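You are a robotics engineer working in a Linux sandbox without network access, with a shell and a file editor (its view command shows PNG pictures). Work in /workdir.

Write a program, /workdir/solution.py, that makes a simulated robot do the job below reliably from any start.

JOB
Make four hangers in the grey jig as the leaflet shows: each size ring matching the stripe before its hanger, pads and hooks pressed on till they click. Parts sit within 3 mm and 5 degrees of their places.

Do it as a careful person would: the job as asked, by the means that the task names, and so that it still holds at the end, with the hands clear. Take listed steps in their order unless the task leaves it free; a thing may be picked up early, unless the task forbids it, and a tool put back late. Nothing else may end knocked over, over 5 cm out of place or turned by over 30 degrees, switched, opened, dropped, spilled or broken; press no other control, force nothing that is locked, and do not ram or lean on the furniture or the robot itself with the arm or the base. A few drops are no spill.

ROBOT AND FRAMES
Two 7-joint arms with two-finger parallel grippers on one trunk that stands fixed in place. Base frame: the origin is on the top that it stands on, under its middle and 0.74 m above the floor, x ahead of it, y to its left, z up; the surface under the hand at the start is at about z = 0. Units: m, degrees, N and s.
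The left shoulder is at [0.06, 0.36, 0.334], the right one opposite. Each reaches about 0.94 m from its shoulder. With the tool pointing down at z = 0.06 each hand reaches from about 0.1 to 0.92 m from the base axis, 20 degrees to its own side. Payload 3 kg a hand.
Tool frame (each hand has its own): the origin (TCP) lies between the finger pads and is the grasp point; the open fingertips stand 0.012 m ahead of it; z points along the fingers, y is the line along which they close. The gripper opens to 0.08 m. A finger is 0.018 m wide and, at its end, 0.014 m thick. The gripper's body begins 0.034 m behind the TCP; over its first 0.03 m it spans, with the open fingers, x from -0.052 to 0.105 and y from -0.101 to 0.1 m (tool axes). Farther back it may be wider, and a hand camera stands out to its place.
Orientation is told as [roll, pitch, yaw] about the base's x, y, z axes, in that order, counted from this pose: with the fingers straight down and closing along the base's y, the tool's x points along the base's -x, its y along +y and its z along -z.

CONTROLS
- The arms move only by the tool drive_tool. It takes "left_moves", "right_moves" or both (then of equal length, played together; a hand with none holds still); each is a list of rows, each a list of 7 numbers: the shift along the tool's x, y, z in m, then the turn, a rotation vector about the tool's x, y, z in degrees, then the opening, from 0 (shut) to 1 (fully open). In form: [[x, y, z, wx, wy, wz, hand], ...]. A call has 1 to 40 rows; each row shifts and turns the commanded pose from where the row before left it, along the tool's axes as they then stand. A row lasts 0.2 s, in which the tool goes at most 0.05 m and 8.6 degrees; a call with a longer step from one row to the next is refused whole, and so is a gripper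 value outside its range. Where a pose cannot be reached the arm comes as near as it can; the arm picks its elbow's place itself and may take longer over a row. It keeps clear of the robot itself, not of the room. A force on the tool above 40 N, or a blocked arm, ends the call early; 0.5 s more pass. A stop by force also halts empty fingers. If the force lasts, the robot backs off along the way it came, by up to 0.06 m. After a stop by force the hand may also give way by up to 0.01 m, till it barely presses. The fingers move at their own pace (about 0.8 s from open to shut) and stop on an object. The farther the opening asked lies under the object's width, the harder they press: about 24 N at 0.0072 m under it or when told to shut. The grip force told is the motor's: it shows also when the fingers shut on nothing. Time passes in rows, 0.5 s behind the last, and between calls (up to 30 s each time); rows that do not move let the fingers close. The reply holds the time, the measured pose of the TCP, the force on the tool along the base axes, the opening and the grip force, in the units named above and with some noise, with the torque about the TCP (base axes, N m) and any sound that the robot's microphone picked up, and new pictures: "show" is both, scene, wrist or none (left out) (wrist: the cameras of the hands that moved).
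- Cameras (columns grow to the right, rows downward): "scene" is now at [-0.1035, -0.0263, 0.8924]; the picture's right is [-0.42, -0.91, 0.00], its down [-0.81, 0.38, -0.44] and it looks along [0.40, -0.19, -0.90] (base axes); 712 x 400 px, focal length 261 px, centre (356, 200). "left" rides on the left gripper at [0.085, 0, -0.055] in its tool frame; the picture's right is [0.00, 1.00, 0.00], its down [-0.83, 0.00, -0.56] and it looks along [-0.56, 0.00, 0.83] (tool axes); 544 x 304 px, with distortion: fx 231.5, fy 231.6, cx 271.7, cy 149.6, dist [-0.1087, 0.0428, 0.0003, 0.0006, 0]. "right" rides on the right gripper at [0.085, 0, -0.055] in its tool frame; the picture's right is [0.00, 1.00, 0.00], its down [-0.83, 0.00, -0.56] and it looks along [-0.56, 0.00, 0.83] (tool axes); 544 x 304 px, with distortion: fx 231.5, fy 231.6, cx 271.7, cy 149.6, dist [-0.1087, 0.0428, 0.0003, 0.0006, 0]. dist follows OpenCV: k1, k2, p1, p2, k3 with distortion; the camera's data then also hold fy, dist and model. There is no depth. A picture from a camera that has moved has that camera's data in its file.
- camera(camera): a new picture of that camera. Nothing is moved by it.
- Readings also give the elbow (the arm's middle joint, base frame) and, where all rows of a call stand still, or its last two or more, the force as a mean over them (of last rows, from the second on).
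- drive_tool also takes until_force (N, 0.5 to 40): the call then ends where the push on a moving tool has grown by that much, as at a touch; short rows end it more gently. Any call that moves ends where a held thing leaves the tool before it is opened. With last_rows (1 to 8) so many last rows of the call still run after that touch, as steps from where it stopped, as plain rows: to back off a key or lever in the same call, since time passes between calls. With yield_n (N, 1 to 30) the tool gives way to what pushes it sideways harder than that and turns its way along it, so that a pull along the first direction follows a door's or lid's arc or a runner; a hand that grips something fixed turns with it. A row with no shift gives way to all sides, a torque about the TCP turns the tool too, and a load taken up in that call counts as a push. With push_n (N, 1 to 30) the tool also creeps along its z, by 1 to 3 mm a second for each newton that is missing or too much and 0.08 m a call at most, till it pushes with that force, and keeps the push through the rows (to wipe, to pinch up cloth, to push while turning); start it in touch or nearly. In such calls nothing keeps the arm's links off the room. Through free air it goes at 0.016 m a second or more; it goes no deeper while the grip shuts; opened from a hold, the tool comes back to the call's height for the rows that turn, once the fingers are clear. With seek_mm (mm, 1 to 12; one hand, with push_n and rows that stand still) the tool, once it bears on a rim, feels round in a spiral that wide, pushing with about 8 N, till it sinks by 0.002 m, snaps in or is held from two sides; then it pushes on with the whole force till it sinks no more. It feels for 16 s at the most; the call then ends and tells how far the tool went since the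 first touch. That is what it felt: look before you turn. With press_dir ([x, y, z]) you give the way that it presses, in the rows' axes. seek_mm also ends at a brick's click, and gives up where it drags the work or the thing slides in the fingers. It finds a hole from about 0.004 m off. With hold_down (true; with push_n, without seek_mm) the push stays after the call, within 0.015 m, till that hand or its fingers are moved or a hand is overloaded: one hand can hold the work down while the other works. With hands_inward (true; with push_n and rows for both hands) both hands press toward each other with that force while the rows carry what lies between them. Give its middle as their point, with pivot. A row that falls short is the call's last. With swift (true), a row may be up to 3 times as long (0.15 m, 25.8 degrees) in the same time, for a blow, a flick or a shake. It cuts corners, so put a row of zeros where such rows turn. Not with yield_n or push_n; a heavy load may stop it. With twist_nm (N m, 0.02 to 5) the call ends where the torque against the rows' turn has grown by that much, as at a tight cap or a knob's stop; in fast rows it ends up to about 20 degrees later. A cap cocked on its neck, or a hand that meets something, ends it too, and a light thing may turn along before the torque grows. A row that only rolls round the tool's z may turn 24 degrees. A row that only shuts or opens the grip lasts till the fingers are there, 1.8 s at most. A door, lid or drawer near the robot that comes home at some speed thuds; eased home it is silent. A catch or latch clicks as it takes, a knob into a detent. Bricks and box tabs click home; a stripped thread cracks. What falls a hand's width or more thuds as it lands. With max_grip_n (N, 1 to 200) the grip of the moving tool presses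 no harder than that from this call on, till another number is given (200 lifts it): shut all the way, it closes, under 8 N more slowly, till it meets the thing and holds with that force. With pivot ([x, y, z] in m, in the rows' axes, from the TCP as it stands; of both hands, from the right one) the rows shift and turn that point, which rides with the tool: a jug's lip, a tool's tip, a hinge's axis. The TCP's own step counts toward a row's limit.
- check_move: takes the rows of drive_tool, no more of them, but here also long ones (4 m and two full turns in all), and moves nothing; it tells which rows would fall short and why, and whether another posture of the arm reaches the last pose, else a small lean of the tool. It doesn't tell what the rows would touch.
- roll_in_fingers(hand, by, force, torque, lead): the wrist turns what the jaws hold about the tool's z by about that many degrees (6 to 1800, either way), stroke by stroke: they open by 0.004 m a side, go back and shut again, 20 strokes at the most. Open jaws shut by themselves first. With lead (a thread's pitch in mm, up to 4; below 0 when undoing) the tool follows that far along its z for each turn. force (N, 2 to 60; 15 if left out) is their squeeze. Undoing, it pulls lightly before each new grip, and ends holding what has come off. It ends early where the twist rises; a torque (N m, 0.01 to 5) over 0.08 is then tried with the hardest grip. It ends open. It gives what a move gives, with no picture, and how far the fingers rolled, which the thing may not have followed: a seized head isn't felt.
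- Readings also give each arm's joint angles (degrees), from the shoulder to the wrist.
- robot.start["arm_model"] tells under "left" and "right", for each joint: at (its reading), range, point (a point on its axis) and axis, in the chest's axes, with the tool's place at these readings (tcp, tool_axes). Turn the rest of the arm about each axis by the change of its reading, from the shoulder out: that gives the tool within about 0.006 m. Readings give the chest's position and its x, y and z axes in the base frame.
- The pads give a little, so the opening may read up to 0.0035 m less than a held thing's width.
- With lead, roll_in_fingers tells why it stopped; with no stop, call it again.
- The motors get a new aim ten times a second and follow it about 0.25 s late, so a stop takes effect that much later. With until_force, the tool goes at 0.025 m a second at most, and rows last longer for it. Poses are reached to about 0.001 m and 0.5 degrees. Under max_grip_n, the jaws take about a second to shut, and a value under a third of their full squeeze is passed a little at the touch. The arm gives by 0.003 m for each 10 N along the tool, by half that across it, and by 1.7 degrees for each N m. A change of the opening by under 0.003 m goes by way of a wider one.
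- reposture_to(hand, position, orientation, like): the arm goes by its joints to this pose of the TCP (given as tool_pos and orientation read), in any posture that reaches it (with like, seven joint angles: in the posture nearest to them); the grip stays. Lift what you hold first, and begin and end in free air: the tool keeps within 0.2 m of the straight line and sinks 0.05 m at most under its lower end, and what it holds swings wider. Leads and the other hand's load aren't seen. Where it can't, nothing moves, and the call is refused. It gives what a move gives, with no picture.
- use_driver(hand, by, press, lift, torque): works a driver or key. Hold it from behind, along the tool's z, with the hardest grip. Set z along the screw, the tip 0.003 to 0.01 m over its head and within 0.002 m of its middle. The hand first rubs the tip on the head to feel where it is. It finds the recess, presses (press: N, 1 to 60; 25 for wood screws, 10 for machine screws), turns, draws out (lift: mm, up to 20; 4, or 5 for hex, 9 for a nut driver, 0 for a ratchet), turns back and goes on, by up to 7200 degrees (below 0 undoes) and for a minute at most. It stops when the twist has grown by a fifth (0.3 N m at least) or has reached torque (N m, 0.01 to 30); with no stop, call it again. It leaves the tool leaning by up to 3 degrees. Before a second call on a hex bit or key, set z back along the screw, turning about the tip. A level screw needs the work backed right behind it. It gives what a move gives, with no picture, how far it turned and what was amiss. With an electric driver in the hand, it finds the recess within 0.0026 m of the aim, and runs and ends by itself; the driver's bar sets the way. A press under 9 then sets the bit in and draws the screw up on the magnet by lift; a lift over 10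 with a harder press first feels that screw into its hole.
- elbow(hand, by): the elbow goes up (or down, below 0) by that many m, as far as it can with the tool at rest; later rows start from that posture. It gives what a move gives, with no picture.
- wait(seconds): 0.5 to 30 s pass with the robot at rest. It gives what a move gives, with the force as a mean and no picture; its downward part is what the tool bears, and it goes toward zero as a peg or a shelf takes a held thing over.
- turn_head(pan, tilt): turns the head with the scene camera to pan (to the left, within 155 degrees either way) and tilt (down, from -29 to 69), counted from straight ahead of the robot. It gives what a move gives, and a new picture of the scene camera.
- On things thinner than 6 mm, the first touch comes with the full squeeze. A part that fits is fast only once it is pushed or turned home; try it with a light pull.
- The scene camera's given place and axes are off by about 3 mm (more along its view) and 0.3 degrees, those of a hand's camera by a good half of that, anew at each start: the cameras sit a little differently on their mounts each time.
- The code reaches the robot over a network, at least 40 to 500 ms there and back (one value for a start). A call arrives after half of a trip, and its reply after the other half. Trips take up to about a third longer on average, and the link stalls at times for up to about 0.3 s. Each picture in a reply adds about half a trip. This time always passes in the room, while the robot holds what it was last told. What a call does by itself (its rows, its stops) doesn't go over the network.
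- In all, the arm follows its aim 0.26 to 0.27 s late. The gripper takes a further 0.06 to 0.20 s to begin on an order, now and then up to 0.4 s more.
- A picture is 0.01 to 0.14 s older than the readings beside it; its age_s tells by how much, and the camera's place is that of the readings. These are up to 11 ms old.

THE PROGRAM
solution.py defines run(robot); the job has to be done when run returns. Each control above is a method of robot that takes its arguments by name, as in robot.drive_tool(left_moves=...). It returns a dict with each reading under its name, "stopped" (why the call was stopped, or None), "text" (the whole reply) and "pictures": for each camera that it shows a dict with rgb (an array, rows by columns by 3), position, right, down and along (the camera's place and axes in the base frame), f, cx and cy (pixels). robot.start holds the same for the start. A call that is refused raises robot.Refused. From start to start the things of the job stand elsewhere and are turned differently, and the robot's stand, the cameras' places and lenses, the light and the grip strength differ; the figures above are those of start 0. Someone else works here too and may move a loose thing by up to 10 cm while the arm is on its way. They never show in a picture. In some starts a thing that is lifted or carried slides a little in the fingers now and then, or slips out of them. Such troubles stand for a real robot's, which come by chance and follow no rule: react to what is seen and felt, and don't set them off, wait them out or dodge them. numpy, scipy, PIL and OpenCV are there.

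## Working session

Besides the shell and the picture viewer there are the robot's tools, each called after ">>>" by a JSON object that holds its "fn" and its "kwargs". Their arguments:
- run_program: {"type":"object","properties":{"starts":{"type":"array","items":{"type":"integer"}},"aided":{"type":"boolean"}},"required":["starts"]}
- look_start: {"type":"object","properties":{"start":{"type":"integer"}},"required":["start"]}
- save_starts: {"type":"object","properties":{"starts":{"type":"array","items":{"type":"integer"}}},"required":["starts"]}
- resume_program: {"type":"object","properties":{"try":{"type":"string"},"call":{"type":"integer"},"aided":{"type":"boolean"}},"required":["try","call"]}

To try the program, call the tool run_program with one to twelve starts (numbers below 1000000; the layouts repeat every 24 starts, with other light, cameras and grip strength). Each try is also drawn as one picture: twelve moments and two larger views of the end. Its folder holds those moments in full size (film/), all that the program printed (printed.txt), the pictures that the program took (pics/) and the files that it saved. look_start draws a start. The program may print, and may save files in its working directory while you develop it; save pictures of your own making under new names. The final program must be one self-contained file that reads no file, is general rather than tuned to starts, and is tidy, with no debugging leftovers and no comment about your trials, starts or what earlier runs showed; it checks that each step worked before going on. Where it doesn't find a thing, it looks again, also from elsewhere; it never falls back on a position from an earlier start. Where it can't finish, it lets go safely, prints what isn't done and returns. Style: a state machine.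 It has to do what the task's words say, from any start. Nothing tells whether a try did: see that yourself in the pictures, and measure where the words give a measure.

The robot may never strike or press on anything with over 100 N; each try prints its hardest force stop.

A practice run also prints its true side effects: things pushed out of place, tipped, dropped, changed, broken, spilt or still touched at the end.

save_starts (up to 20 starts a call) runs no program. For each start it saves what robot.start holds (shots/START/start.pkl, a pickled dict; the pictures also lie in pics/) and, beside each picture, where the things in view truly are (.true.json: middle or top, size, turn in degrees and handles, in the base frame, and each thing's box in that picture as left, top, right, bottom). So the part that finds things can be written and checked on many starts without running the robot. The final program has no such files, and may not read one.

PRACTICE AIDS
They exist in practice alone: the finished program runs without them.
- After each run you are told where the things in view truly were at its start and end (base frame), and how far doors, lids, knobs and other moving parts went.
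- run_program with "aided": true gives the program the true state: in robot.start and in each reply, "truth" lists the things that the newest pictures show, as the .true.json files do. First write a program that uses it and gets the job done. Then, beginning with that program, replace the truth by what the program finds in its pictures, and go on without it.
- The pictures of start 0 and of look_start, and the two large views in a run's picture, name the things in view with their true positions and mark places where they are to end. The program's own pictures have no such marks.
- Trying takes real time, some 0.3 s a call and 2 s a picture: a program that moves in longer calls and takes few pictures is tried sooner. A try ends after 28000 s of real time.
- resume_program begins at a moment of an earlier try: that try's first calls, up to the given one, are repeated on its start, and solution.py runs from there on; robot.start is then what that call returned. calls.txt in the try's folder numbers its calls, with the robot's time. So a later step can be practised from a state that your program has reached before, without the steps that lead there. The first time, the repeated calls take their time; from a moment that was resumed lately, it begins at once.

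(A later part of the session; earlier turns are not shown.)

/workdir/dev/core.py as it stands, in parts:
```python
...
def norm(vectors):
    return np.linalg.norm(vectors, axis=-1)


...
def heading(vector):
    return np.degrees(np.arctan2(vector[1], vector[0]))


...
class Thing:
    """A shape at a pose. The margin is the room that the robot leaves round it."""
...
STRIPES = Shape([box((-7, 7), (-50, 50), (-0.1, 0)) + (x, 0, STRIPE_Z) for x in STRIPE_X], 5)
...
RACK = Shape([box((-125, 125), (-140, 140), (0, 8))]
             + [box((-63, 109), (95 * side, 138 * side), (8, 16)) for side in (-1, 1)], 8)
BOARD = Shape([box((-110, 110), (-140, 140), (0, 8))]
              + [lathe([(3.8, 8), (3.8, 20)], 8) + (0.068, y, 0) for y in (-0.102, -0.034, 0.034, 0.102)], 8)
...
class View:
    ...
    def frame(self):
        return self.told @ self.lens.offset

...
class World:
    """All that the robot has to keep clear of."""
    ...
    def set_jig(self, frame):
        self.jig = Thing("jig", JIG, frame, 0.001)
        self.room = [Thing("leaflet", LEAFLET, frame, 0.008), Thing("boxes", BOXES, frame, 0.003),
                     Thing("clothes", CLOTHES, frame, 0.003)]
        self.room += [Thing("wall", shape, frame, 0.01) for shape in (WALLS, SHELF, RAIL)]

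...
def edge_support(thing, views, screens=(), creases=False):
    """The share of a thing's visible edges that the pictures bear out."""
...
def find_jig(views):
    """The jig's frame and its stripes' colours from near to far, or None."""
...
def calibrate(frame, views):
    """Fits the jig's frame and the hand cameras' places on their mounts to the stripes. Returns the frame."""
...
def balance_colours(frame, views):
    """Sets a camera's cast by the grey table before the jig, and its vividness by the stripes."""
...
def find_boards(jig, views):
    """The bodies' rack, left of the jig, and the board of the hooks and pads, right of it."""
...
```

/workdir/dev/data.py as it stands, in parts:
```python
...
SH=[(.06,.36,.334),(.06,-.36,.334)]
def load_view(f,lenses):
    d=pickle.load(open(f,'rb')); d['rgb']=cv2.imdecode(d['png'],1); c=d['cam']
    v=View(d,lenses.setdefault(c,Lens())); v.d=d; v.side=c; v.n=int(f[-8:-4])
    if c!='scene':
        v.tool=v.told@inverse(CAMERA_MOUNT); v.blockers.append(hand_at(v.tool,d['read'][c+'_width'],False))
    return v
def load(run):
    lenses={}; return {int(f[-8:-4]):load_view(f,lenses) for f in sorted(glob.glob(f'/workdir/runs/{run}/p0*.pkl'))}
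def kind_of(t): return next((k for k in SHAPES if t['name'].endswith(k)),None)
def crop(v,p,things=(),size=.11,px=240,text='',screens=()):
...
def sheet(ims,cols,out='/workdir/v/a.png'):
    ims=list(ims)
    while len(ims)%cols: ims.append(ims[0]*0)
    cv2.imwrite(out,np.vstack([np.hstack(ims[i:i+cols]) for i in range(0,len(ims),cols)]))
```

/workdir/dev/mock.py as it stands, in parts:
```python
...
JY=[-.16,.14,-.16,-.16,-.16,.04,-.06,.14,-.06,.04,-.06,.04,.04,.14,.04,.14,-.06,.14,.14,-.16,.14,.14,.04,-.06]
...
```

>>> {"fn": "run_program", "kwargs": {"starts": [0,1,3,4,5,6,9,15,16,19,21,22], "aided": true}}

```text
start 0: the program ran to its end; ended at 106 s after 74 calls; force stops 0; side effects: none; picture: runs/013_start0/film.png
truly, at the start (base frame, m): white hanger body middle [0.302, 0.145, 0.051], turned -90.0 degrees; yellow size ring middle [0.199, 0.141, 0.006], turned -90.0 degrees; white hanger body middle [0.346, 0.145, 0.051], turned -90.0 degrees; red size ring middle [0.167, 0.002, 0.006], turned 124.0 degrees; white hanger body middle [0.39, 0.145, 0.051], turned -90.0 degrees; green size ring middle [0.211, 0.271, 0.01], turned 31.0 degrees; white hanger body middle [0.434, 0.145, 0.051], turned -90.0 degrees; blue size ring middle [0.25, 0.04, 0.014], turned 93.0 degrees; grey shoulder pad middle [0.178, -0.25, 0.009], turned -15.0 degrees; black swivel hook middle [0.312, -0.342, 0.043], turned 19.0 degrees; grey shoulder pad middle [0.284, -0.695, 0.009], turned 0.0 degrees; grey shoulder pad middle [0.164, -0.144, 0.009], turned -17.0 degrees; black swivel hook middle [0.39, -0.68, 0.035], turned -46.0 degrees; grey shoulder pad middle [0.356, -0.498, 0.017], turned 60.0 degrees; grey shoulder pad middle [0.182, -0.312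, 0.009], turned 52.0 degrees; grey shoulder pad middle [0.312, -0.413, 0.017], turned -44.0 degrees
truly, at the end (base frame, m): white hanger body middle [0.302, 0.145, 0.051], turned -90.0 degrees; yellow size ring middle [0.199, 0.141, 0.006], turned -90.0 degrees; white hanger body middle [0.346, 0.145, 0.051], turned -90.0 degrees; red size ring middle [0.167, 0.002, 0.006], turned 124.0 degrees; white hanger body middle [0.39, 0.145, 0.051], turned -90.0 degrees; green size ring middle [0.211, 0.271, 0.01], turned 31.0 degrees; white hanger body middle [0.434, 0.145, 0.051], turned -90.0 degrees; blue size ring middle [0.25, 0.04, 0.014], turned 93.0 degrees; grey shoulder pad middle [0.178, -0.25, 0.009], turned -15.0 degrees; grey shoulder pad middle [0.164, -0.444, 0.009], turned -43.0 degrees; black swivel hook middle [0.312, -0.342, 0.043], turned 19.0 degrees; grey shoulder pad middle [0.284, -0.695, 0.009], turned 0.0 degrees; grey shoulder pad middle [0.164, -0.144, 0.009], turned -17.0 degrees; black swivel hook middle [0.39, -0.68, 0.035], turned -46.0 degrees; grey shoulder pad middle [0.356, -0.498, 0.017], turned 60.0 degrees; grey shoulder pad middle [0.182, -0.312, 0.009], turned 52.0 degrees
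real 81 cpu 6

start 1: the program ran to its end; ended at 103 s after 77 calls; force stops 0; side effects: none; picture: runs/013_start1/film.png
truly, at the start (base frame, m): white hanger body middle [0.302, 0.445, 0.051], turned -90.0 degrees; white hanger body middle [0.346, 0.445, 0.051], turned -90.0 degrees; white hanger body middle [0.39, 0.445, 0.051], turned -90.0 degrees; green size ring middle [0.152, 0.143, 0.006], turned 102.0 degrees; white hanger body middle [0.434, 0.445, 0.051], turned -90.0 degrees; blue size ring middle [0.296, 0.604, 0.006], turned 8.0 degrees; grey shoulder pad middle [0.357, -0.172, 0.017], turned 29.0 degrees; grey shoulder pad middle [0.453, -0.253, 0.014], turned 12.0 degrees; black swivel hook middle [0.333, -0.352, 0.035], turned -165.0 degrees; grey shoulder pad middle [0.316, -0.091, 0.017], turned -17.0 degrees; grey shoulder pad middle [0.189, -0.125, 0.009], turned 71.0 degrees; black swivel hook middle [0.305, -0.256, 0.043], turned -112.0 degrees; grey shoulder pad middle [0.17, -0.047, 0.009], turned -124.0 degrees; grey shoulder pad middle [0.455, -0.039, 0.011], turned -101.0 degrees; black swivel hook middle [0.381, -0.252, 0.043], turned 85.0 degrees; grey shoulder pad middle [0.438, -0.129, 0.017], turned -40.0 degrees
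truly, at the end (base frame, m): white hanger body middle [0.302, 0.445, 0.051], turned -90.0 degrees; yellow size ring middle [0.107, 0.507, 0.006], turned -81.0 degrees; red size ring middle [0.211, 0.432, 0.01], turned -82.0 degrees; blue size ring middle [0.296, 0.604, 0.006], turned 8.0 degrees; grey shoulder pad middle [0.357, -0.172, 0.017], turned 29.0 degrees; grey shoulder pad middle [0.453, -0.253, 0.014], turned 12.0 degrees; black swivel hook middle [0.333, -0.352, 0.035], turned -165.0 degrees; grey shoulder pad middle [0.316, -0.091, 0.017], turned -17.0 degrees; grey shoulder pad middle [0.189, -0.125, 0.009], turned 71.0 degrees; black swivel hook middle [0.305, -0.256, 0.043], turned -112.0 degrees; grey shoulder pad middle [0.17, -0.047, 0.009], turned -124.0 degrees; grey shoulder pad middle [0.455, -0.039, 0.011], turned -101.0 degrees; black swivel hook middle [0.381, -0.252, 0.043], turned 85.0 degrees; grey shoulder pad middle [0.438, -0.129, 0.017], turned -40.0 degrees; board of hanger bodies middle [0.345, 0.445, 0.008], turned -90.0 degrees
real 88 cpu 5

start 3: the program ran to its end; ended at 136 s after 78 calls; force stops 0; side effects: none; picture: runs/013_start3/film.png
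truly, at the start (base frame, m): white hanger body middle [0.302, 0.145, 0.051], turned -90.0 degrees; yellow size ring middle [0.468, 0.157, 0.014], turned -86.0 degrees; white hanger body middle [0.346, 0.145, 0.051], turned -90.0 degrees; red size ring middle [0.194, 0.067, 0.006], turned -67.0 degrees; white hanger body middle [0.39, 0.145, 0.051], turned -90.0 degrees; green size ring middle [0.182, -0.123, 0.006], turned 152.0 degrees; white hanger body middle [0.434, 0.145, 0.051], turned -90.0 degrees; blue size ring middle [0.144, 0.146, 0.006], turned -22.0 degrees; grey shoulder pad middle [0.303, -0.534, 0.017], turned -179.0 degrees; grey shoulder pad middle [0.143, -0.21, 0.009], turned 139.0 degrees; black swivel hook middle [0.277, -0.645, 0.006], turned 160.0 degrees; grey shoulder pad middle [0.332, -0.374, 0.017], turned 63.0 degrees; black swivel hook middle [0.484, -0.575, 0.035], turned 89.0 degrees; grey shoulder pad middle [0.447, -0.439, 0.015], turned 130.0 degrees; black swivel hook middle [0.33, -0.487, 0.043], turned 92.0 degrees; black swivel hook middle [0.434, -0.569, 0.043], turned 44.0 degrees
truly, at the end (base frame, m): white hanger body middle [0.302, 0.145, 0.051], turned -90.0 degrees; yellow size ring middle [0.468, 0.157, 0.014], turned -86.0 degrees; white hanger body middle [0.346, 0.145, 0.051], turned -90.0 degrees; white hanger body middle [0.39, 0.145, 0.051], turned -90.0 degrees; green size ring middle [0.182, -0.123, 0.006], turned 152.0 degrees; white hanger body middle [0.434, 0.145, 0.051], turned -90.0 degrees; grey shoulder pad middle [0.303, -0.534, 0.017], turned -179.0 degrees; black swivel hook middle [0.277, -0.645, 0.006], turned 160.0 degrees; grey shoulder pad middle [0.332, -0.374, 0.017], turned 63.0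 degrees; black swivel hook middle [0.484, -0.575, 0.035], turned 89.0 degrees; grey shoulder pad middle [0.447, -0.439, 0.015], turned 130.0 degrees; grey shoulder pad middle [0.165, -0.49, 0.009], turned 4.0 degrees; black swivel hook middle [0.33, -0.487, 0.043], turned 92.0 degrees; grey shoulder pad middle [0.215, -0.563, 0.016], turned 29.0 degrees; grey shoulder pad middle [0.263, -0.481, 0.017], turned -159.0 degrees; black swivel hook middle [0.434, -0.569, 0.043], turned 44.0 degrees
real 98 cpu 6

start 4: the program ran to its end; ended at 161 s after 92 calls; force stops 0; side effects: none; picture: runs/013_start4/film.png
truly, at the start (base frame, m): white hanger body middle [0.302, 0.145, 0.051], turned -90.0 degrees; yellow size ring middle [0.174, -0.003, 0.006], turned 31.0 degrees; white hanger body middle [0.346, 0.145, 0.051], turned -90.0 degrees; red size ring middle [0.094, 0.115, 0.006], turned -38.0 degrees; white hanger body middle [0.39, 0.145, 0.051], turned -90.0 degrees; green size ring middle [0.21, 0.19, 0.01], turned -16.0 degrees; white hanger body middle [0.434, 0.145, 0.051], turned -90.0 degrees; blue size ring middle [0.135, 0.164, 0.006], turned -26.0 degrees; grey shoulder pad middle [0.182, -0.238, 0.009], turned -46.0 degrees; grey shoulder pad middle [0.448, -0.57, 0.012], turned -103.0 degrees; black swivel hook middle [0.356, -0.449, 0.043], turned 114.0 degrees; grey shoulder pad middle [0.371, -0.604, 0.017], turned 135.0 degrees; grey shoulder pad middle [0.29, -0.51, 0.017], turned -123.0 degrees; grey shoulder pad middle [0.42, -0.443, 0.017], turned -16.0 degrees; grey shoulder pad middle [0.327, -0.677, 0.009], turned 13.0 degrees; black swivel hook middle [0.438, -0.335, 0.043], turned -108.0 degrees
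truly, at the end (base frame, m): white hanger body middle [0.302, 0.145, 0.051], turned -90.0 degrees; yellow size ring middle [0.174, -0.003, 0.006], turned 31.0 degrees; white hanger body middle [0.346, 0.145, 0.051], turned -90.0 degrees; red size ring middle [0.094, 0.115, 0.006], turned -38.0 degrees; white hanger body middle [0.39, 0.145, 0.051], turned -90.0 degrees; green size ring middle [0.21, 0.19, 0.01], turned -16.0 degrees; white hanger body middle [0.434, 0.145, 0.051], turned -90.0 degrees; blue size ring middle [0.135, 0.164, 0.006], turned -26.0 degrees; grey shoulder pad middle [0.182, -0.238, 0.009], turned -46.0 degrees; grey shoulder pad middle [0.448, -0.57, 0.012], turned -103.0 degrees; black swivel hook middle [0.356, -0.449, 0.043], turned 114.0 degrees; grey shoulder pad middle [0.198, -0.438, 0.011], turned -55.0 degrees; grey shoulder pad middle [0.371, -0.604, 0.017], turned 135.0 degrees; black swivel hook middle [0.178, -0.495, 0.035], turned 149.0 degrees; grey shoulder pad middle [0.29, -0.51, 0.017], turned -123.0 degrees; grey shoulder pad middle [0.42, -0.443, 0.017], turned -16.0 degrees
real 119 cpu 8

start 5: the program ran to its end; ended at 156 s after 89 calls; force stops 0; side effects: none; picture: runs/013_start5/film.png
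truly, at the start (base frame, m): white hanger body middle [0.302, 0.345, 0.051], turned -90.0 degrees; yellow size ring middle [0.487, 0.355, 0.01], turned -90.0 degrees; white hanger body middle [0.346, 0.345, 0.051], turned -90.0 degrees; white hanger body middle [0.39, 0.345, 0.051], turned -90.0 degrees; white hanger body middle [0.434, 0.345, 0.051], turned -90.0 degrees; blue size ring middle [0.243, 0.243, 0.014], turned 93.0 degrees; grey shoulder pad middle [0.359, -0.193, 0.017], turned 66.0 degrees; grey shoulder pad middle [0.281, -0.475, 0.009], turned 37.0 degrees; black swivel hook middle [0.083, -0.04, 0.035], turned 130.0 degrees; grey shoulder pad middle [0.25, -0.338, 0.017], turned -3.0 degrees; grey shoulder pad middle [0.15, -0.164, 0.009], turned 52.0 degrees; black swivel hook middle [0.467, -0.233, 0.035], turned -28.0 degrees; grey shoulder pad middle [0.35, -0.323, 0.017], turned -10.0 degrees; black swivel hook middle [0.425, -0.476, 0.035], turned -53.0 degrees; grey shoulder pad middle [0.338, -0.384, 0.017], turned -110.0 degrees; grey shoulder pad middle [0.202, -0.259, 0.012], turned 66.0 degrees
truly, at the end (base frame, m): white hanger body middle [0.302, 0.345, 0.051], turned -90.0 degrees; yellow size ring middle [0.487, 0.355, 0.01], turned -90.0 degrees; white hanger body middle [0.346, 0.345, 0.051], turned -90.0 degrees; white hanger body middle [0.39, 0.345, 0.051], turned -90.0 degrees; green size ring middle [0.181, -0.028, 0.006], turned -37.0 degrees; white hanger body middle [0.434, 0.345, 0.051], turned -90.0 degrees; grey shoulder pad middle [0.359, -0.193, 0.017], turned 66.0 degrees; grey shoulder pad middle [0.281, -0.475, 0.009], turned 37.0 degrees; grey shoulder pad middle [0.25, -0.338, 0.017], turned -3.0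 degrees; black swivel hook middle [0.467, -0.233, 0.035], turned -28.0 degrees; grey shoulder pad middle [0.185, -0.441, 0.009], turned 158.0 degrees; grey shoulder pad middle [0.35, -0.323, 0.017], turned -10.0 degrees; black swivel hook middle [0.425, -0.476, 0.035], turned -53.0 degrees; grey shoulder pad middle [0.338, -0.384, 0.017], turned -110.0 degrees; grey shoulder pad middle [0.202, -0.259, 0.012], turned 66.0 degrees; black swivel hook middle [0.184, -0.399, 0.006], turned 68.0 degrees
real 116 cpu 7

start 6: the program crashed; ended at 114 s after 66 calls; force stops 0; side effects: none; picture: runs/013_start6/film.png
truly, at the start (base frame, m): white hanger body middle [0.302, 0.245, 0.051], turned -90.0 degrees; yellow size ring middle [0.231, 0.403, 0.006], turned -44.0 degrees; white hanger body middle [0.346, 0.245, 0.051], turned -90.0 degrees; red size ring middle [0.213, 0.121, 0.011], turned -85.0 degrees; white hanger body middle [0.39, 0.245, 0.051], turned -90.0 degrees; green size ring middle [0.163, 0.395, 0.006], turned 68.0 degrees; white hanger body middle [0.434, 0.245, 0.051], turned -90.0 degrees; blue size ring middle [0.168, 0.045, 0.006], turned -14.0 degrees; grey shoulder pad middle [0.348, -0.369, 0.017], turned 61.0 degrees; grey shoulder pad middle [0.465, -0.54, 0.009], turned -20.0 degrees; grey shoulder pad middle [0.168, -0.34, 0.009], turned 83.0 degrees; grey shoulder pad middle [0.213, -0.25, 0.012], turned 102.0 degrees; black swivel hook middle [0.174, -0.162, 0.035], turned -72.0 degrees; grey shoulder pad middle [0.444, -0.254, 0.016], turned -8.0 degrees; grey shoulder pad middle [0.362, -0.299, 0.017], turned 92.0 degrees; grey shoulder pad middle [0.42, -0.355, 0.017], turned -3.0 degrees
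truly, at the end (base frame, m): white hanger body middle [0.302, 0.245, 0.051], turned -90.0 degrees; yellow size ring middle [0.231, 0.403, 0.006], turned -44.0 degrees; white hanger body middle [0.346, 0.245, 0.051], turned -90.0 degrees; red size ring middle [0.213, 0.121, 0.011], turned -85.0 degrees; white hanger body middle [0.39, 0.245, 0.051], turned -90.0 degrees; green size ring middle [0.163, 0.395, 0.006], turned 68.0 degrees; white hanger body middle [0.434, 0.245, 0.051], turned -90.0 degrees; blue size ring middle [0.168, 0.045, 0.006], turned -14.0 degrees; grey shoulder pad middle [0.348, -0.369, 0.017], turned 61.0 degrees; grey shoulder pad middle [0.465, -0.54, 0.009], turned -20.0 degrees; black swivel hook middle [0.193, -0.402, 0.035], turned -120.0 degrees; grey shoulder pad middle [0.168, -0.34, 0.009], turned 83.0 degrees; grey shoulder pad middle [0.213, -0.25, 0.012], turned 102.0 degrees; black swivel hook middle [0.174, -0.162, 0.035], turned -72.0 degrees; grey shoulder pad middle [0.444, -0.254, 0.016], turned -8.0 degrees; grey shoulder pad middle [0.362, -0.299, 0.017], turned 92.0 degrees
a move of the left arm was refused: it found no way there; nothing moved
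Traceback (most recent call last):
  File "solution.py", line 1028, in run
    a.park()
    ~~~~~~^^
  File "solution.py", line 896, in park
    self.travel(PARKED)
    ~~~~~~~~~~~^^^^^^^^
  File "solution.py", line 869, in travel
    raise Trouble(f"the {self.side} arm has no free path")
<run_path>.Trouble: the left arm has no free path

start 9: the program ran to its end; ended at 112 s after 83 calls; force stops 0; side effects: none; picture: runs/013_start9/film.png
truly, at the start (base frame, m): white hanger body middle [0.302, 0.345, 0.051], turned -90.0 degrees; white hanger body middle [0.346, 0.345, 0.051], turned -90.0 degrees; white hanger body middle [0.39, 0.345, 0.051], turned -90.0 degrees; green size ring middle [0.214, 0.231, 0.011], turned -114.0 degrees; white hanger body middle [0.434, 0.345, 0.051], turned -90.0 degrees; grey shoulder pad middle [0.156, 0.033, 0.009], turned -173.0 degrees; grey shoulder pad middle [0.253, -0.487, 0.009], turned 102.0 degrees; black swivel hook middle [0.454, -0.282, 0.035], turned 57.0 degrees; grey shoulder pad middle [0.47, -0.22, 0.009], turned -144.0 degrees; grey shoulder pad middle [0.259, -0.315, 0.017], turned 180.0 degrees; black swivel hook middle [0.461, -0.443, 0.035], turned 29.0 degrees; grey shoulder pad middle [0.415, -0.138, 0.017], turned -35.0 degrees; grey shoulder pad middle [0.345, -0.481, 0.009], turned 31.0 degrees; black swivel hook middle [0.175, -0.161, 0.035], turned -25.0 degrees; grey shoulder pad middle [0.241, -0.217, 0.017], turned 137.0 degrees; grey shoulder pad middle [0.316, -0.312, 0.017], turned 151.0 degrees
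truly, at the end (base frame, m): white hanger body middle [0.302, 0.345, 0.051], turned -90.0 degrees; yellow size ring middle [0.132, 0.129, 0.006], turned 105.0 degrees; white hanger body middle [0.346, 0.345, 0.051], turned -90.0 degrees; red size ring middle [0.212, 0.307, 0.011], turned -159.0 degrees; white hanger body middle [0.39, 0.345, 0.051], turned -90.0 degrees; green size ring middle [0.214, 0.231, 0.011], turned -114.0 degrees; white hanger body middle [0.434, 0.345, 0.051], turned -90.0 degrees; grey shoulder pad middle [0.253, -0.487, 0.009], turned 102.0 degrees; black swivel hook middle [0.454, -0.282, 0.035], turned 57.0 degrees; grey shoulder pad middle [0.47, -0.22, 0.009], turned -144.0 degrees; grey shoulder pad middle [0.259, -0.315, 0.017], turned 180.0 degrees; black swivel hook middle [0.461, -0.443, 0.035], turned 29.0 degrees; grey shoulder pad middle [0.415, -0.138, 0.017], turned -35.0 degrees; grey shoulder pad middle [0.345, -0.481, 0.009], turned 31.0 degrees; black swivel hook middle [0.175, -0.161, 0.035], turned -25.0 degrees; grey shoulder pad middle [0.241, -0.217, 0.017], turned 137.0 degrees
real 96 cpu 7

start 15: the program ran to its end; ended at 112 s after 82 calls; force stops 0; side effects: none; picture: runs/013_start15/film.png
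truly, at the start (base frame, m): white hanger body middle [0.292, 0.453, 0.051], turned -88.0 degrees; white hanger body middle [0.336, 0.454, 0.051], turned -88.0 degrees; red size ring middle [0.218, 0.378, 0.014], turned -113.0 degrees; white hanger body middle [0.38, 0.456, 0.051], turned -88.0 degrees; green size ring middle [0.328, 0.634, 0.006], turned -128.0 degrees; white hanger body middle [0.424, 0.458, 0.051], turned -88.0 degrees; blue size ring middle [0.236, 0.319, 0.014], turned -75.0 degrees; grey shoulder pad middle [0.34, -0.071, 0.017], turned -177.0 degrees; grey shoulder pad middle [0.405, -0.31, 0.016], turned 112.0 degrees; black swivel hook middle [0.162, -0.03, 0.035], turned 140.0 degrees; grey shoulder pad middle [0.174, 0.043, 0.009], turned 125.0 degrees; grey shoulder pad middle [0.457, -0.309, 0.012], turned 121.0 degrees; black swivel hook middle [0.181, -0.202, 0.006], turned -106.0 degrees; grey shoulder pad middle [0.222, -0.13, 0.017], turned -165.0 degrees; grey shoulder pad middle [0.254, -0.188, 0.017], turned 180.0 degrees; black swivel hook middle [0.281, -0.395, 0.035], turned 50.0 degrees
truly, at the end (base frame, m): white hanger body middle [0.292, 0.453, 0.051], turned -88.0 degrees; yellow size ring middle [0.22, 0.465, 0.014], turned -123.0 degrees; white hanger body middle [0.336, 0.454, 0.051], turned -88.0 degrees; red size ring middle [0.218, 0.378, 0.014], turned -113.0 degrees; white hanger body middle [0.38, 0.456, 0.051], turned -88.0 degrees; green size ring middle [0.328, 0.634, 0.006], turned -128.0 degrees; white hanger body middle [0.424, 0.458, 0.051], turned -88.0 degrees; blue size ring middle [0.236, 0.319, 0.014], turned -75.0 degrees; grey shoulder pad middle [0.34, -0.071, 0.017], turned -177.0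 degrees; grey shoulder pad middle [0.405, -0.31, 0.016], turned 112.0 degrees; grey shoulder pad middle [0.457, -0.309, 0.012], turned 121.0 degrees; black swivel hook middle [0.181, -0.202, 0.006], turned -106.0 degrees; grey shoulder pad middle [0.222, -0.13, 0.017], turned -165.0 degrees; grey shoulder pad middle [0.254, -0.188, 0.017], turned 180.0 degrees; black swivel hook middle [0.281, -0.395, 0.035], turned 50.0 degrees; grey shoulder pad middle [0.449, -0.229, 0.012], turned -78.0 degrees
real 97 cpu 6

start 16: the program ran to its end; ended at 143 s after 88 calls; force stops 0; side effects: none; picture: runs/013_start16/film.png
truly, at the start (base frame, m): white hanger body middle [0.302, 0.245, 0.051], turned -90.0 degrees; white hanger body middle [0.346, 0.245, 0.051], turned -90.0 degrees; red size ring middle [0.059, 0.187, 0.006], turned 0.0 degrees; white hanger body middle [0.39, 0.245, 0.051], turned -90.0 degrees; green size ring middle [0.195, 0.352, 0.006], turned -152.0 degrees; white hanger body middle [0.434, 0.245, 0.051], turned -90.0 degrees; blue size ring middle [0.17, -0.033, 0.006], turned -40.0 degrees; grey shoulder pad middle [0.4, -0.28, 0.017], turned 22.0 degrees; grey shoulder pad middle [0.165, -0.237, 0.009], turned -121.0 degrees; grey shoulder pad middle [0.364, -0.366, 0.017], turned 81.0 degrees; black swivel hook middle [0.19, -0.339, 0.035], turned 72.0 degrees; grey shoulder pad middle [0.164, -0.111, 0.009], turned -101.0 degrees; grey shoulder pad middle [0.389, -0.589, 0.009], turned 132.0 degrees; black swivel hook middle [0.428, -0.4, 0.043], turned -157.0 degrees; grey shoulder pad middle [0.298, -0.421, 0.017], turned 49.0 degrees; grey shoulder pad middle [0.301, -0.533, 0.011], turned -16.0 degrees
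truly, at the end (base frame, m): white hanger body middle [0.302, 0.245, 0.051], turned -90.0 degrees; yellow size ring middle [0.482, 0.276, 0.006], turned 49.0 degrees; white hanger body middle [0.346, 0.245, 0.051], turned -90.0 degrees; white hanger body middle [0.39, 0.245, 0.051], turned -90.0 degrees; white hanger body middle [0.434, 0.245, 0.051], turned -90.0 degrees; grey shoulder pad middle [0.4, -0.28, 0.017], turned 22.0 degrees; grey shoulder pad middle [0.165, -0.237, 0.009], turned -121.0 degrees; black swivel hook middle [0.178, -0.441, 0.006], turned 96.0 degrees; grey shoulder pad middle [0.262, -0.595, 0.009], turned 72.0 degrees; grey shoulder pad middle [0.364, -0.366, 0.017], turned 81.0 degrees; black swivel hook middle [0.19, -0.339, 0.035], turned 72.0 degrees; grey shoulder pad middle [0.389, -0.589, 0.009], turned 132.0 degrees; black swivel hook middle [0.428, -0.4, 0.043], turned -157.0 degrees; grey shoulder pad middle [0.298, -0.421, 0.017], turned 49.0 degrees; grey shoulder pad middle [0.301, -0.533, 0.011], turned -16.0 degrees; board of hooks and pads middle [0.33, -0.365, 0.01], turned -90.0 degrees
a move of the right arm was refused: it found no way there; nothing moved
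a move of the left arm was refused: it found no way there; nothing moved
real 102 cpu 7

start 19: the program ran to its end; ended at 144 s after 89 calls; force stops 0; side effects: none; picture: runs/013_start19/film.png
truly, at the start (base frame, m): white hanger body middle [0.298, 0.148, 0.051], turned -92.0 degrees; yellow size ring middle [0.128, 0.105, 0.006], turned 8.0 degrees; white hanger body middle [0.342, 0.146, 0.051], turned -92.0 degrees; red size ring middle [0.041, 0.109, 0.006], turned 88.0 degrees; white hanger body middle [0.386, 0.144, 0.051], turned -92.0 degrees; green size ring middle [0.234, 0.187, 0.014], turned -32.0 degrees; white hanger body middle [0.43, 0.142, 0.051], turned -92.0 degrees; blue size ring middle [0.177, 0.06, 0.006], turned -118.0 degrees; grey shoulder pad middle [0.182, -0.171, 0.009], turned -79.0 degrees; black swivel hook middle [0.467, -0.472, 0.035], turned -174.0 degrees; grey shoulder pad middle [0.39, -0.548, 0.017], turned -142.0 degrees; grey shoulder pad middle [0.349, -0.378, 0.017], turned 103.0 degrees; black swivel hook middle [0.156, -0.252, 0.035], turned -22.0 degrees; grey shoulder pad middle [0.334, -0.513, 0.017], turned 12.0 degrees; grey shoulder pad middle [0.436, -0.658, 0.009], turned 28.0 degrees; black swivel hook middle [0.442, -0.602, 0.01], turned 76.0 degrees
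truly, at the end (base frame, m): white hanger body middle [0.298, 0.148, 0.051], turned -92.0 degrees; yellow size ring middle [0.128, 0.105, 0.006], turned 8.0 degrees; white hanger body middle [0.342, 0.146, 0.051], turned -92.0 degrees; white hanger body middle [0.386, 0.144, 0.051], turned -92.0 degrees; green size ring middle [0.234, 0.187, 0.014], turned -32.0 degrees; white hanger body middle [0.43, 0.142, 0.051], turned -92.0 degrees; blue size ring middle [0.177, 0.06, 0.006], turned -118.0 degrees; grey shoulder pad middle [0.182, -0.171, 0.009], turned -79.0 degrees; grey shoulder pad middle [0.177, -0.365, 0.009], turned -148.0 degrees; black swivel hook middle [0.467, -0.472, 0.035], turned -174.0 degrees; grey shoulder pad middle [0.39, -0.548, 0.017], turned -142.0 degrees; grey shoulder pad middle [0.349, -0.378, 0.017], turned 103.0 degrees; grey shoulder pad middle [0.175, -0.471, 0.009], turned 83.0 degrees; grey shoulder pad middle [0.334, -0.513, 0.017], turned 12.0 degrees; grey shoulder pad middle [0.436, -0.658, 0.009], turned 28.0 degrees; black swivel hook middle [0.442, -0.602, 0.01], turned 76.0 degrees
real 115 cpu 9

start 21: the program ran to its end; ended at 92 s after 65 calls; force stops 0; side effects: none; picture: runs/013_start21/film.png
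truly, at the start (base frame, m): white hanger body middle [0.302, 0.445, 0.051], turned -90.0 degrees; white hanger body middle [0.346, 0.445, 0.051], turned -90.0 degrees; white hanger body middle [0.39, 0.445, 0.051], turned -90.0 degrees; green size ring middle [0.476, 0.516, 0.011], turned 84.0 degrees; white hanger body middle [0.434, 0.445, 0.051], turned -90.0 degrees; grey shoulder pad middle [0.231, -0.247, 0.017], turned -137.0 degrees; grey shoulder pad middle [0.397, -0.094, 0.017], turned -93.0 degrees; black swivel hook middle [0.476, -0.316, 0.035], turned 27.0 degrees; grey shoulder pad middle [0.191, -0.34, 0.009], turned -131.0 degrees; grey shoulder pad middle [0.409, -0.152, 0.017], turned -149.0 degrees; black swivel hook middle [0.161, -0.133, 0.035], turned -65.0 degrees; grey shoulder pad middle [0.355, -0.338, 0.009], turned -167.0 degrees; grey shoulder pad middle [0.457, -0.045, 0.012], turned 134.0 degrees; black swivel hook middle [0.267, -0.362, 0.035], turned -96.0 degrees; grey shoulder pad middle [0.268, -0.13, 0.017], turned -158.0 degrees; grey shoulder pad middle [0.348, -0.13, 0.017], turned 75.0 degrees
truly, at the end (base frame, m): white hanger body middle [0.346, 0.445, 0.051], turned -90.0 degrees; white hanger body middle [0.39, 0.445, 0.051], turned -90.0 degrees; green size ring middle [0.476, 0.516, 0.011], turned 84.0 degrees; white hanger body middle [0.434, 0.445, 0.051], turned -90.0 degrees; grey shoulder pad middle [0.231, -0.247, 0.017], turned -137.0 degrees; grey shoulder pad middle [0.397, -0.094, 0.017], turned -93.0 degrees; black swivel hook middle [0.476, -0.316, 0.035], turned 27.0 degrees; grey shoulder pad middle [0.191, -0.34, 0.009], turned -131.0 degrees; grey shoulder pad middle [0.409, -0.152, 0.017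], turned -149.0 degrees; grey shoulder pad middle [0.355, -0.338, 0.009], turned -167.0 degrees; grey shoulder pad middle [0.457, -0.045, 0.012], turned 134.0 degrees; black swivel hook middle [0.267, -0.362, 0.035], turned -96.0 degrees; grey shoulder pad middle [0.268, -0.13, 0.017], turned -158.0 degrees; grey shoulder pad middle [0.348, -0.13, 0.017], turned 75.0 degrees; board of hanger bodies middle [0.345, 0.445, 0.008], turned -90.0 degrees
real 74 cpu 5

start 22: the program ran to its end; ended at 111 s after 90 calls; force stops 0; side effects: none; picture: runs/013_start22/film.png
truly, at the start (base frame, m): white hanger body middle [0.302, 0.345, 0.051], turned -90.0 degrees; yellow size ring middle [0.263, 0.514, 0.006], turned 94.0 degrees; white hanger body middle [0.346, 0.345, 0.051], turned -90.0 degrees; red size ring middle [0.487, 0.402, 0.01], turned 84.0 degrees; white hanger body middle [0.39, 0.345, 0.051], turned -90.0 degrees; green size ring middle [0.191, 0.263, 0.006], turned -122.0 degrees; white hanger body middle [0.434, 0.345, 0.051], turned -90.0 degrees; blue size ring middle [0.363, 0.544, 0.006], turned 53.0 degrees; grey shoulder pad middle [0.322, -0.198, 0.017], turned -72.0 degrees; grey shoulder pad middle [0.465, -0.204, 0.009], turned -149.0 degrees; black swivel hook middle [0.484, -0.289, 0.035], turned 78.0 degrees; grey shoulder pad middle [0.342, -0.482, 0.009], turned 75.0 degrees; grey shoulder pad middle [0.348, -0.37, 0.017], turned 38.0 degrees; black swivel hook middle [0.181, -0.325, 0.006], turned -92.0 degrees; grey shoulder pad middle [0.168, -0.155, 0.009], turned 21.0 degrees; grey shoulder pad middle [0.362, -0.298, 0.017], turned -159.0 degrees
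truly, at the end (base frame, m): white hanger body middle [0.302, 0.345, 0.051], turned -90.0 degrees; yellow size ring middle [0.263, 0.514, 0.006], turned 94.0 degrees; white hanger body middle [0.346, 0.345, 0.051], turned -90.0 degrees; white hanger body middle [0.39, 0.345, 0.051], turned -90.0 degrees; white hanger body middle [0.434, 0.345, 0.051], turned -90.0 degrees; blue size ring middle [0.363, 0.544, 0.006], turned 53.0 degrees; grey shoulder pad middle [0.322, -0.198, 0.017], turned -72.0 degrees; grey shoulder pad middle [0.465, -0.204, 0.009], turned -149.0 degrees; black swivel hook middle [0.484, -0.289, 0.035], turned 78.0 degrees; grey shoulder pad middle [0.342, -0.482, 0.009], turned 75.0 degrees; grey shoulder pad middle [0.348, -0.37, 0.017], turned 38.0 degrees; black swivel hook middle [0.181, -0.325, 0.006], turned -92.0 degrees; grey shoulder pad middle [0.168, -0.155, 0.009], turned 21.0 degrees; grey shoulder pad middle [0.362, -0.298, 0.017], turned -159.0 degrees; black swivel hook middle [0.172, -0.298, 0.035], turned -165.0 degrees; grey shoulder pad middle [0.199, -0.232, 0.011], turned -80.0 degrees
a move of the right arm was refused: it found no way there; nothing moved
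real 93 cpu 6
```

```bash
cd /workdir; grep -c -E "REFUSED|stopped" runs/013*/log.txt | tr '\n' ' '; du -sh runs; df -h . | tail -1
```

```text
runs/013_start0/log.txt:0 runs/013_start1/log.txt:0 runs/013_start15/log.txt:0 runs/013_start16/log.txt:6 runs/013_start19/log.txt:0 runs/013_start21/log.txt:0 runs/013_start22/log.txt:3 runs/013_start3/log.txt:0 runs/013_start4/log.txt:1 runs/013_start5/log.txt:0 runs/013_start6/log.txt:3 runs/013_start9/log.txt:0 361M	runs
/dev/vda        252G  1.8G   80G   3% /
```

```bash
cd /workdir && for s in 6 16 22 4; do echo == $s; grep -B2 -A1 REFUSED runs/013_start$s/log.txt | cut -c1-90; done; cd dev; cat > t5.py <<'E'
from data import *
import sys
from mock import JY
def prep(run):
    V=load(run); s=int(run.split('start')[1])
    f=f'../runs/{run}/tags.pkl'
    tags=pickle.load(open(f,'rb'))[0] if os.path.exists(f) else dict(zip(V,(['calib']*3+['survey']*6)*2))
    vs=[V[n] for n,t in tags.items() if t in('calib','survey')]; cal=[V[n] for n,t in tags.items() if t=='calib']
    t0=time.time(); frame,col=find_jig(cal); frame=calibrate(frame,vs)
    for h in('left','right'): balance_colours(frame,[v for v in vs if v.side==h])
    w=World(SH); w.set_jig(frame); w.boards=find_boards(frame,vs)
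    L=[next(v.lens for v in vs if v.side==h) for h in('left','right')]
    print(s,((frame[:2,3]-(.334,JY[s]))*1000).round(1),round(heading(frame[:,0]),2),round(edge_support(Thing('',STRIPES,frame),vs),2),*[((l.offset[:3,3]*1000).round(1).tolist(),round(l.vividness,2)) for l in L],*[((b.frame[:2,3]-(0,JY[s])).round(4).tolist(),round(float(heading(b.frame[:,0])),1)) for b in w.boards],round(time.time()-t0,1))
    pickle.dump((tags,frame,L,[(b.kind,b.frame) for b in w.boards]),open(f'../runs/{run}/prep.pkl','wb'))
for run in sorted(glob.glob('../runs/01[23]_*')): prep(os.path.basename(run))
E
python t5.py
```

```text
== 6
61 camer l        {'taken': ''}
62 repos l  110.1 [0.2174, 0.112, 0.1277] [-19.6, 10.8, -124.4] [0.0, 0.2, 0.4] 0.0799  
63 reposture_to REFUSED it found no way there; nothing moved
64 repos l  112.5 [0.2363, 0.1237, 0.1007] [-11.4, 3.9, -151.0] [0.1, 0.5, -0.3] 0.0799  
65 reposture_to REFUSED it found no way there; nothing moved
66 reposture_to REFUSED it found no way there; nothing moved
== 16
59 camer r        {'taken': ''}
60 repos r  94.6 [0.2078, -0.3108, 0.1235] [0.3, 56.0, 45.0] [0.6, -0.1, 0.0] 0.0798  
61 reposture_to REFUSED it found no way there; nothing moved
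62 repos r  96.1 [0.2039, -0.3006, 0.0979] [-2.6, 56.2, 65.3] [0.5, -0.9, 0.1] 0.0798  
63 reposture_to REFUSED it found no way there; nothing moved
64 reposture_to REFUSED it found no way there; nothing moved
65 repos r  99.7 [0.2758, -0.4611, 0.3905] [0.0, 0.0, -0.2] [-0.2, -0.4, -0.6] 0.0798  
--
68 repos l  107.4 [0.2333, 0.1956, 0.3905] [-0.1, -0.1, -42.4] [-0.5, -0.2, -0.3] 0.0799  
69 repos l  111.0 [-0.1187, 0.2031, 0.3907] [0.0, -0.1, -143.7] [0.5, 0.8, 0.1] 0.0799  
70 reposture_to REFUSED it found no way there; nothing moved
71 repos l  113.2 [-0.0799, 0.1465, 0.2308] [16.5, 30.4, -147.6] [0.1, -0.3, 0.4] 0.0799  
72 reposture_to REFUSED it found no way there; nothing moved
73 repos l  115.2 [-0.048, 0.1536, 0.1536] [14.8, 44.6, -158.2] [-0.4, 1.1, -0.2] 0.0799  
74 reposture_to REFUSED it found no way there; nothing moved
75 repos l  119.3 [-0.1196, 0.2034, 0.3904] [0.0, 0.3, -145.2] [0.0, -0.3, -0.4] 0.0799  
== 22
47 camer r        {'taken': ''}
48 repos r  60.4 [0.2097, -0.3252, 0.0949] [1.1, 56.4, 0.8] [0.3, 0.3, 0.4] 0.0799  
49 reposture_to REFUSED it found no way there; nothing moved
50 repos r  61.5 [0.2102, -0.3429, 0.0695] [3.6, 56.4, -27.1] [0.5, -0.2, -0.2] 0.0799  
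51 reposture_to REFUSED it found no way there; nothing moved
52 repos r  62.5 [0.2117, -0.3564, 0.057] [2.6, 56.2, -43.0] [0.5, 0.1, -0.2] 0.0799  
53 reposture_to REFUSED it found no way there; nothing moved
54 repos r  64.9 [0.2739, -0.3082, 0.1153] [-1.4, 51.2, 51.4] [-0.4, -0.3, 0.2] 0.0799  
== 4
84 repos l  148.3 [0.2836, 0.232, 0.1235] [0.0, 55.0, 29.9] [-0.6, 0.6, 0.8] 0.08  
85 camer l        {'taken': ''}
86 reposture_to REFUSED it found no way there; nothing moved
87 repos l  151.4 [0.2339, 0.2303, 0.1257] [-0.1, 55.1, 29.9] [-0.7, -0.2, 0.0] 0.08  
8 [-0.2 -0.2] 0.0 0.88 ([1.4, 0.6, 0.3], 0.84) ([0.5, 0.6, 0.5], 0.74) ([0.3467, 0.3044], 0.4) ([0.3297, -0.3071], 0.0) 2.8
0 [-0.2 -0.3] 0.03 0.86 ([1.8, -1.1, 0.7], 0.83) ([-0.4, -1.7, 1.0], 0.75) ([0.3442, 0.3051], 0.2) ([0.3299, -0.3071], 0.1) 2.7
1 [-0.1  0.3] 0.04 0.87 ([0.4, 2.1, -1.3], 0.85) ([1.2, -0.6, 2.3], 0.74) ([0.3442, 0.3063], 0.2) ([0.3302, -0.3063], 0.1) 2.7
15 [-0.2 -0.1] 0.05 0.87 ([-1.8, 0.3, -0.7], 0.86) ([-1.6, -0.6, 2.2], 0.75) ([0.3346, 0.3154], 2.5) ([0.3298, -0.3065], 0.1) 2.8
16 [ 0.1 -0.4] 0.04 0.86 ([-1.2, 0.0, 0.7], 0.83) ([0.9, -0.1, 1.7], 0.75) ([0.3447, 0.3053], 0.1) ([0.3301, -0.3065], -0.0) 2.8
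19 [ 0.3 -0.5] 0.07 0.85 ([-0.2, 1.6, 2.6], 0.83) ([-0.9, -1.9, -3.1], 0.75) ([0.3407, 0.3062], -2.2) ([0.3303, -0.3069], -0.0) 2.8
21 [-0.2 -0.6] 0.0 0.86 ([0.2, -2.4, -0.9], 0.85) ([0.3, 0.4, -0.2], 0.74) ([0.3448, 0.3058], 0.0) ([0.3296, -0.3069], -0.0) 2.8
22 [-0.2 -0.3] -0.04 0.85 ([-2.2, -1.3, 0.9], 0.81) ([0.2, 0.4, -4.0], 0.72) ([0.3446, 0.3058], 0.1) ([0.3296, -0.3068], 0.0) 2.8
3 [-0.   0.1] 0.07 0.86 ([-0.6, 0.4, 0.7], 0.84) ([1.9, -0.0, -0.7], 0.74) ([0.3443, 0.3054], 0.2) ([0.3303, -0.3068], 0.1) 2.8
4 [-0.2  0.1] 0.05 0.85 ([-1.1, 0.4, -0.5], 0.83) ([0.5, 1.8, -1.5], 0.75) ([0.3442, 0.3055], 0.2) ([0.3299, -0.3069], 0.0) 2.7
5 [ 0. -0.] 0.01 0.84 ([0.1, 1.2, -2.0], 0.82) ([-1.2, 0.5, 1.0], 0.73) ([0.3449, 0.3059], 0.1) ([0.3296, -0.3062], -0.1) 2.9
6 [-0.4 -0.2] 0.0 0.86 ([-1.0, -0.4, 0.0], 0.84) ([0.9, -0.7, -1.7], 0.77) ([0.3444, 0.3055], 0.2) ([0.3293, -0.3067], -0.2) 2.8
9 [-0.3 -0.4] 0.11 0.84 ([-0.1, 0.2, 1.8], 0.83) ([-1.9, -0.0, 2.4], 0.72) ([0.344, 0.3064], 0.1) ([0.3297, -0.3069], -0.0) 2.7
```

```bash
cd /workdir/dev; cat >> data.py <<'E'
def scene(run):
    tags,frame,L,B=pickle.load(open(f'/workdir/runs/{run}/prep.pkl','rb')); lenses=dict(left=L[0],right=L[1])
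    V={n:load_view(f'/workdir/runs/{run}/p{n:04d}.pkl',lenses) for n in tags}
    w=World(SH); w.set_jig(frame); w.boards=[Thing(k,RACK if k=='rack' else BOARD,f,.001) for k,f in B]
    survey=[V[n] for n,t in tags.items() if t in('calib','survey')]
    close={}
    for n,t in tags.items():
        if isinstance(t,tuple): close.setdefault(t,[]).append(V[n])
    return w,survey,close
def truths(views):
    T={}
    for v in views:
        for t in v.d['truth']:
            if kind_of(t) and not any(norm(np.subtract(t['centre'],k))<.004 for k in T): T[tuple(t['centre'])]=t
    return list(T.values())
RUNS=[os.path.basename(os.path.dirname(r)) for r in sorted(glob.glob('/workdir/runs/*/prep.pkl'))]
E
cat > t6.py <<'E'
from data import *
ims=[]
for run in ['012_start8','013_start1','013_start5','013_start22','013_start16','013_start19','013_start15']:
    w,sv,cl=scene(run)
    for p,vs in cl.items():
        t=min(truths(vs),key=lambda t:norm(np.subtract(t['centre'],p)))
        if t['tilt']>20 or p[0]>.47:
            for v in vs: ims.append(crop(v,p,text=f"{run[9:]} {kind_of(t)} {t['tilt']}",px=190,size=.1))
print(len(ims)); sheet(ims[:50],10)
E
python t6.py
```

```text
29
```

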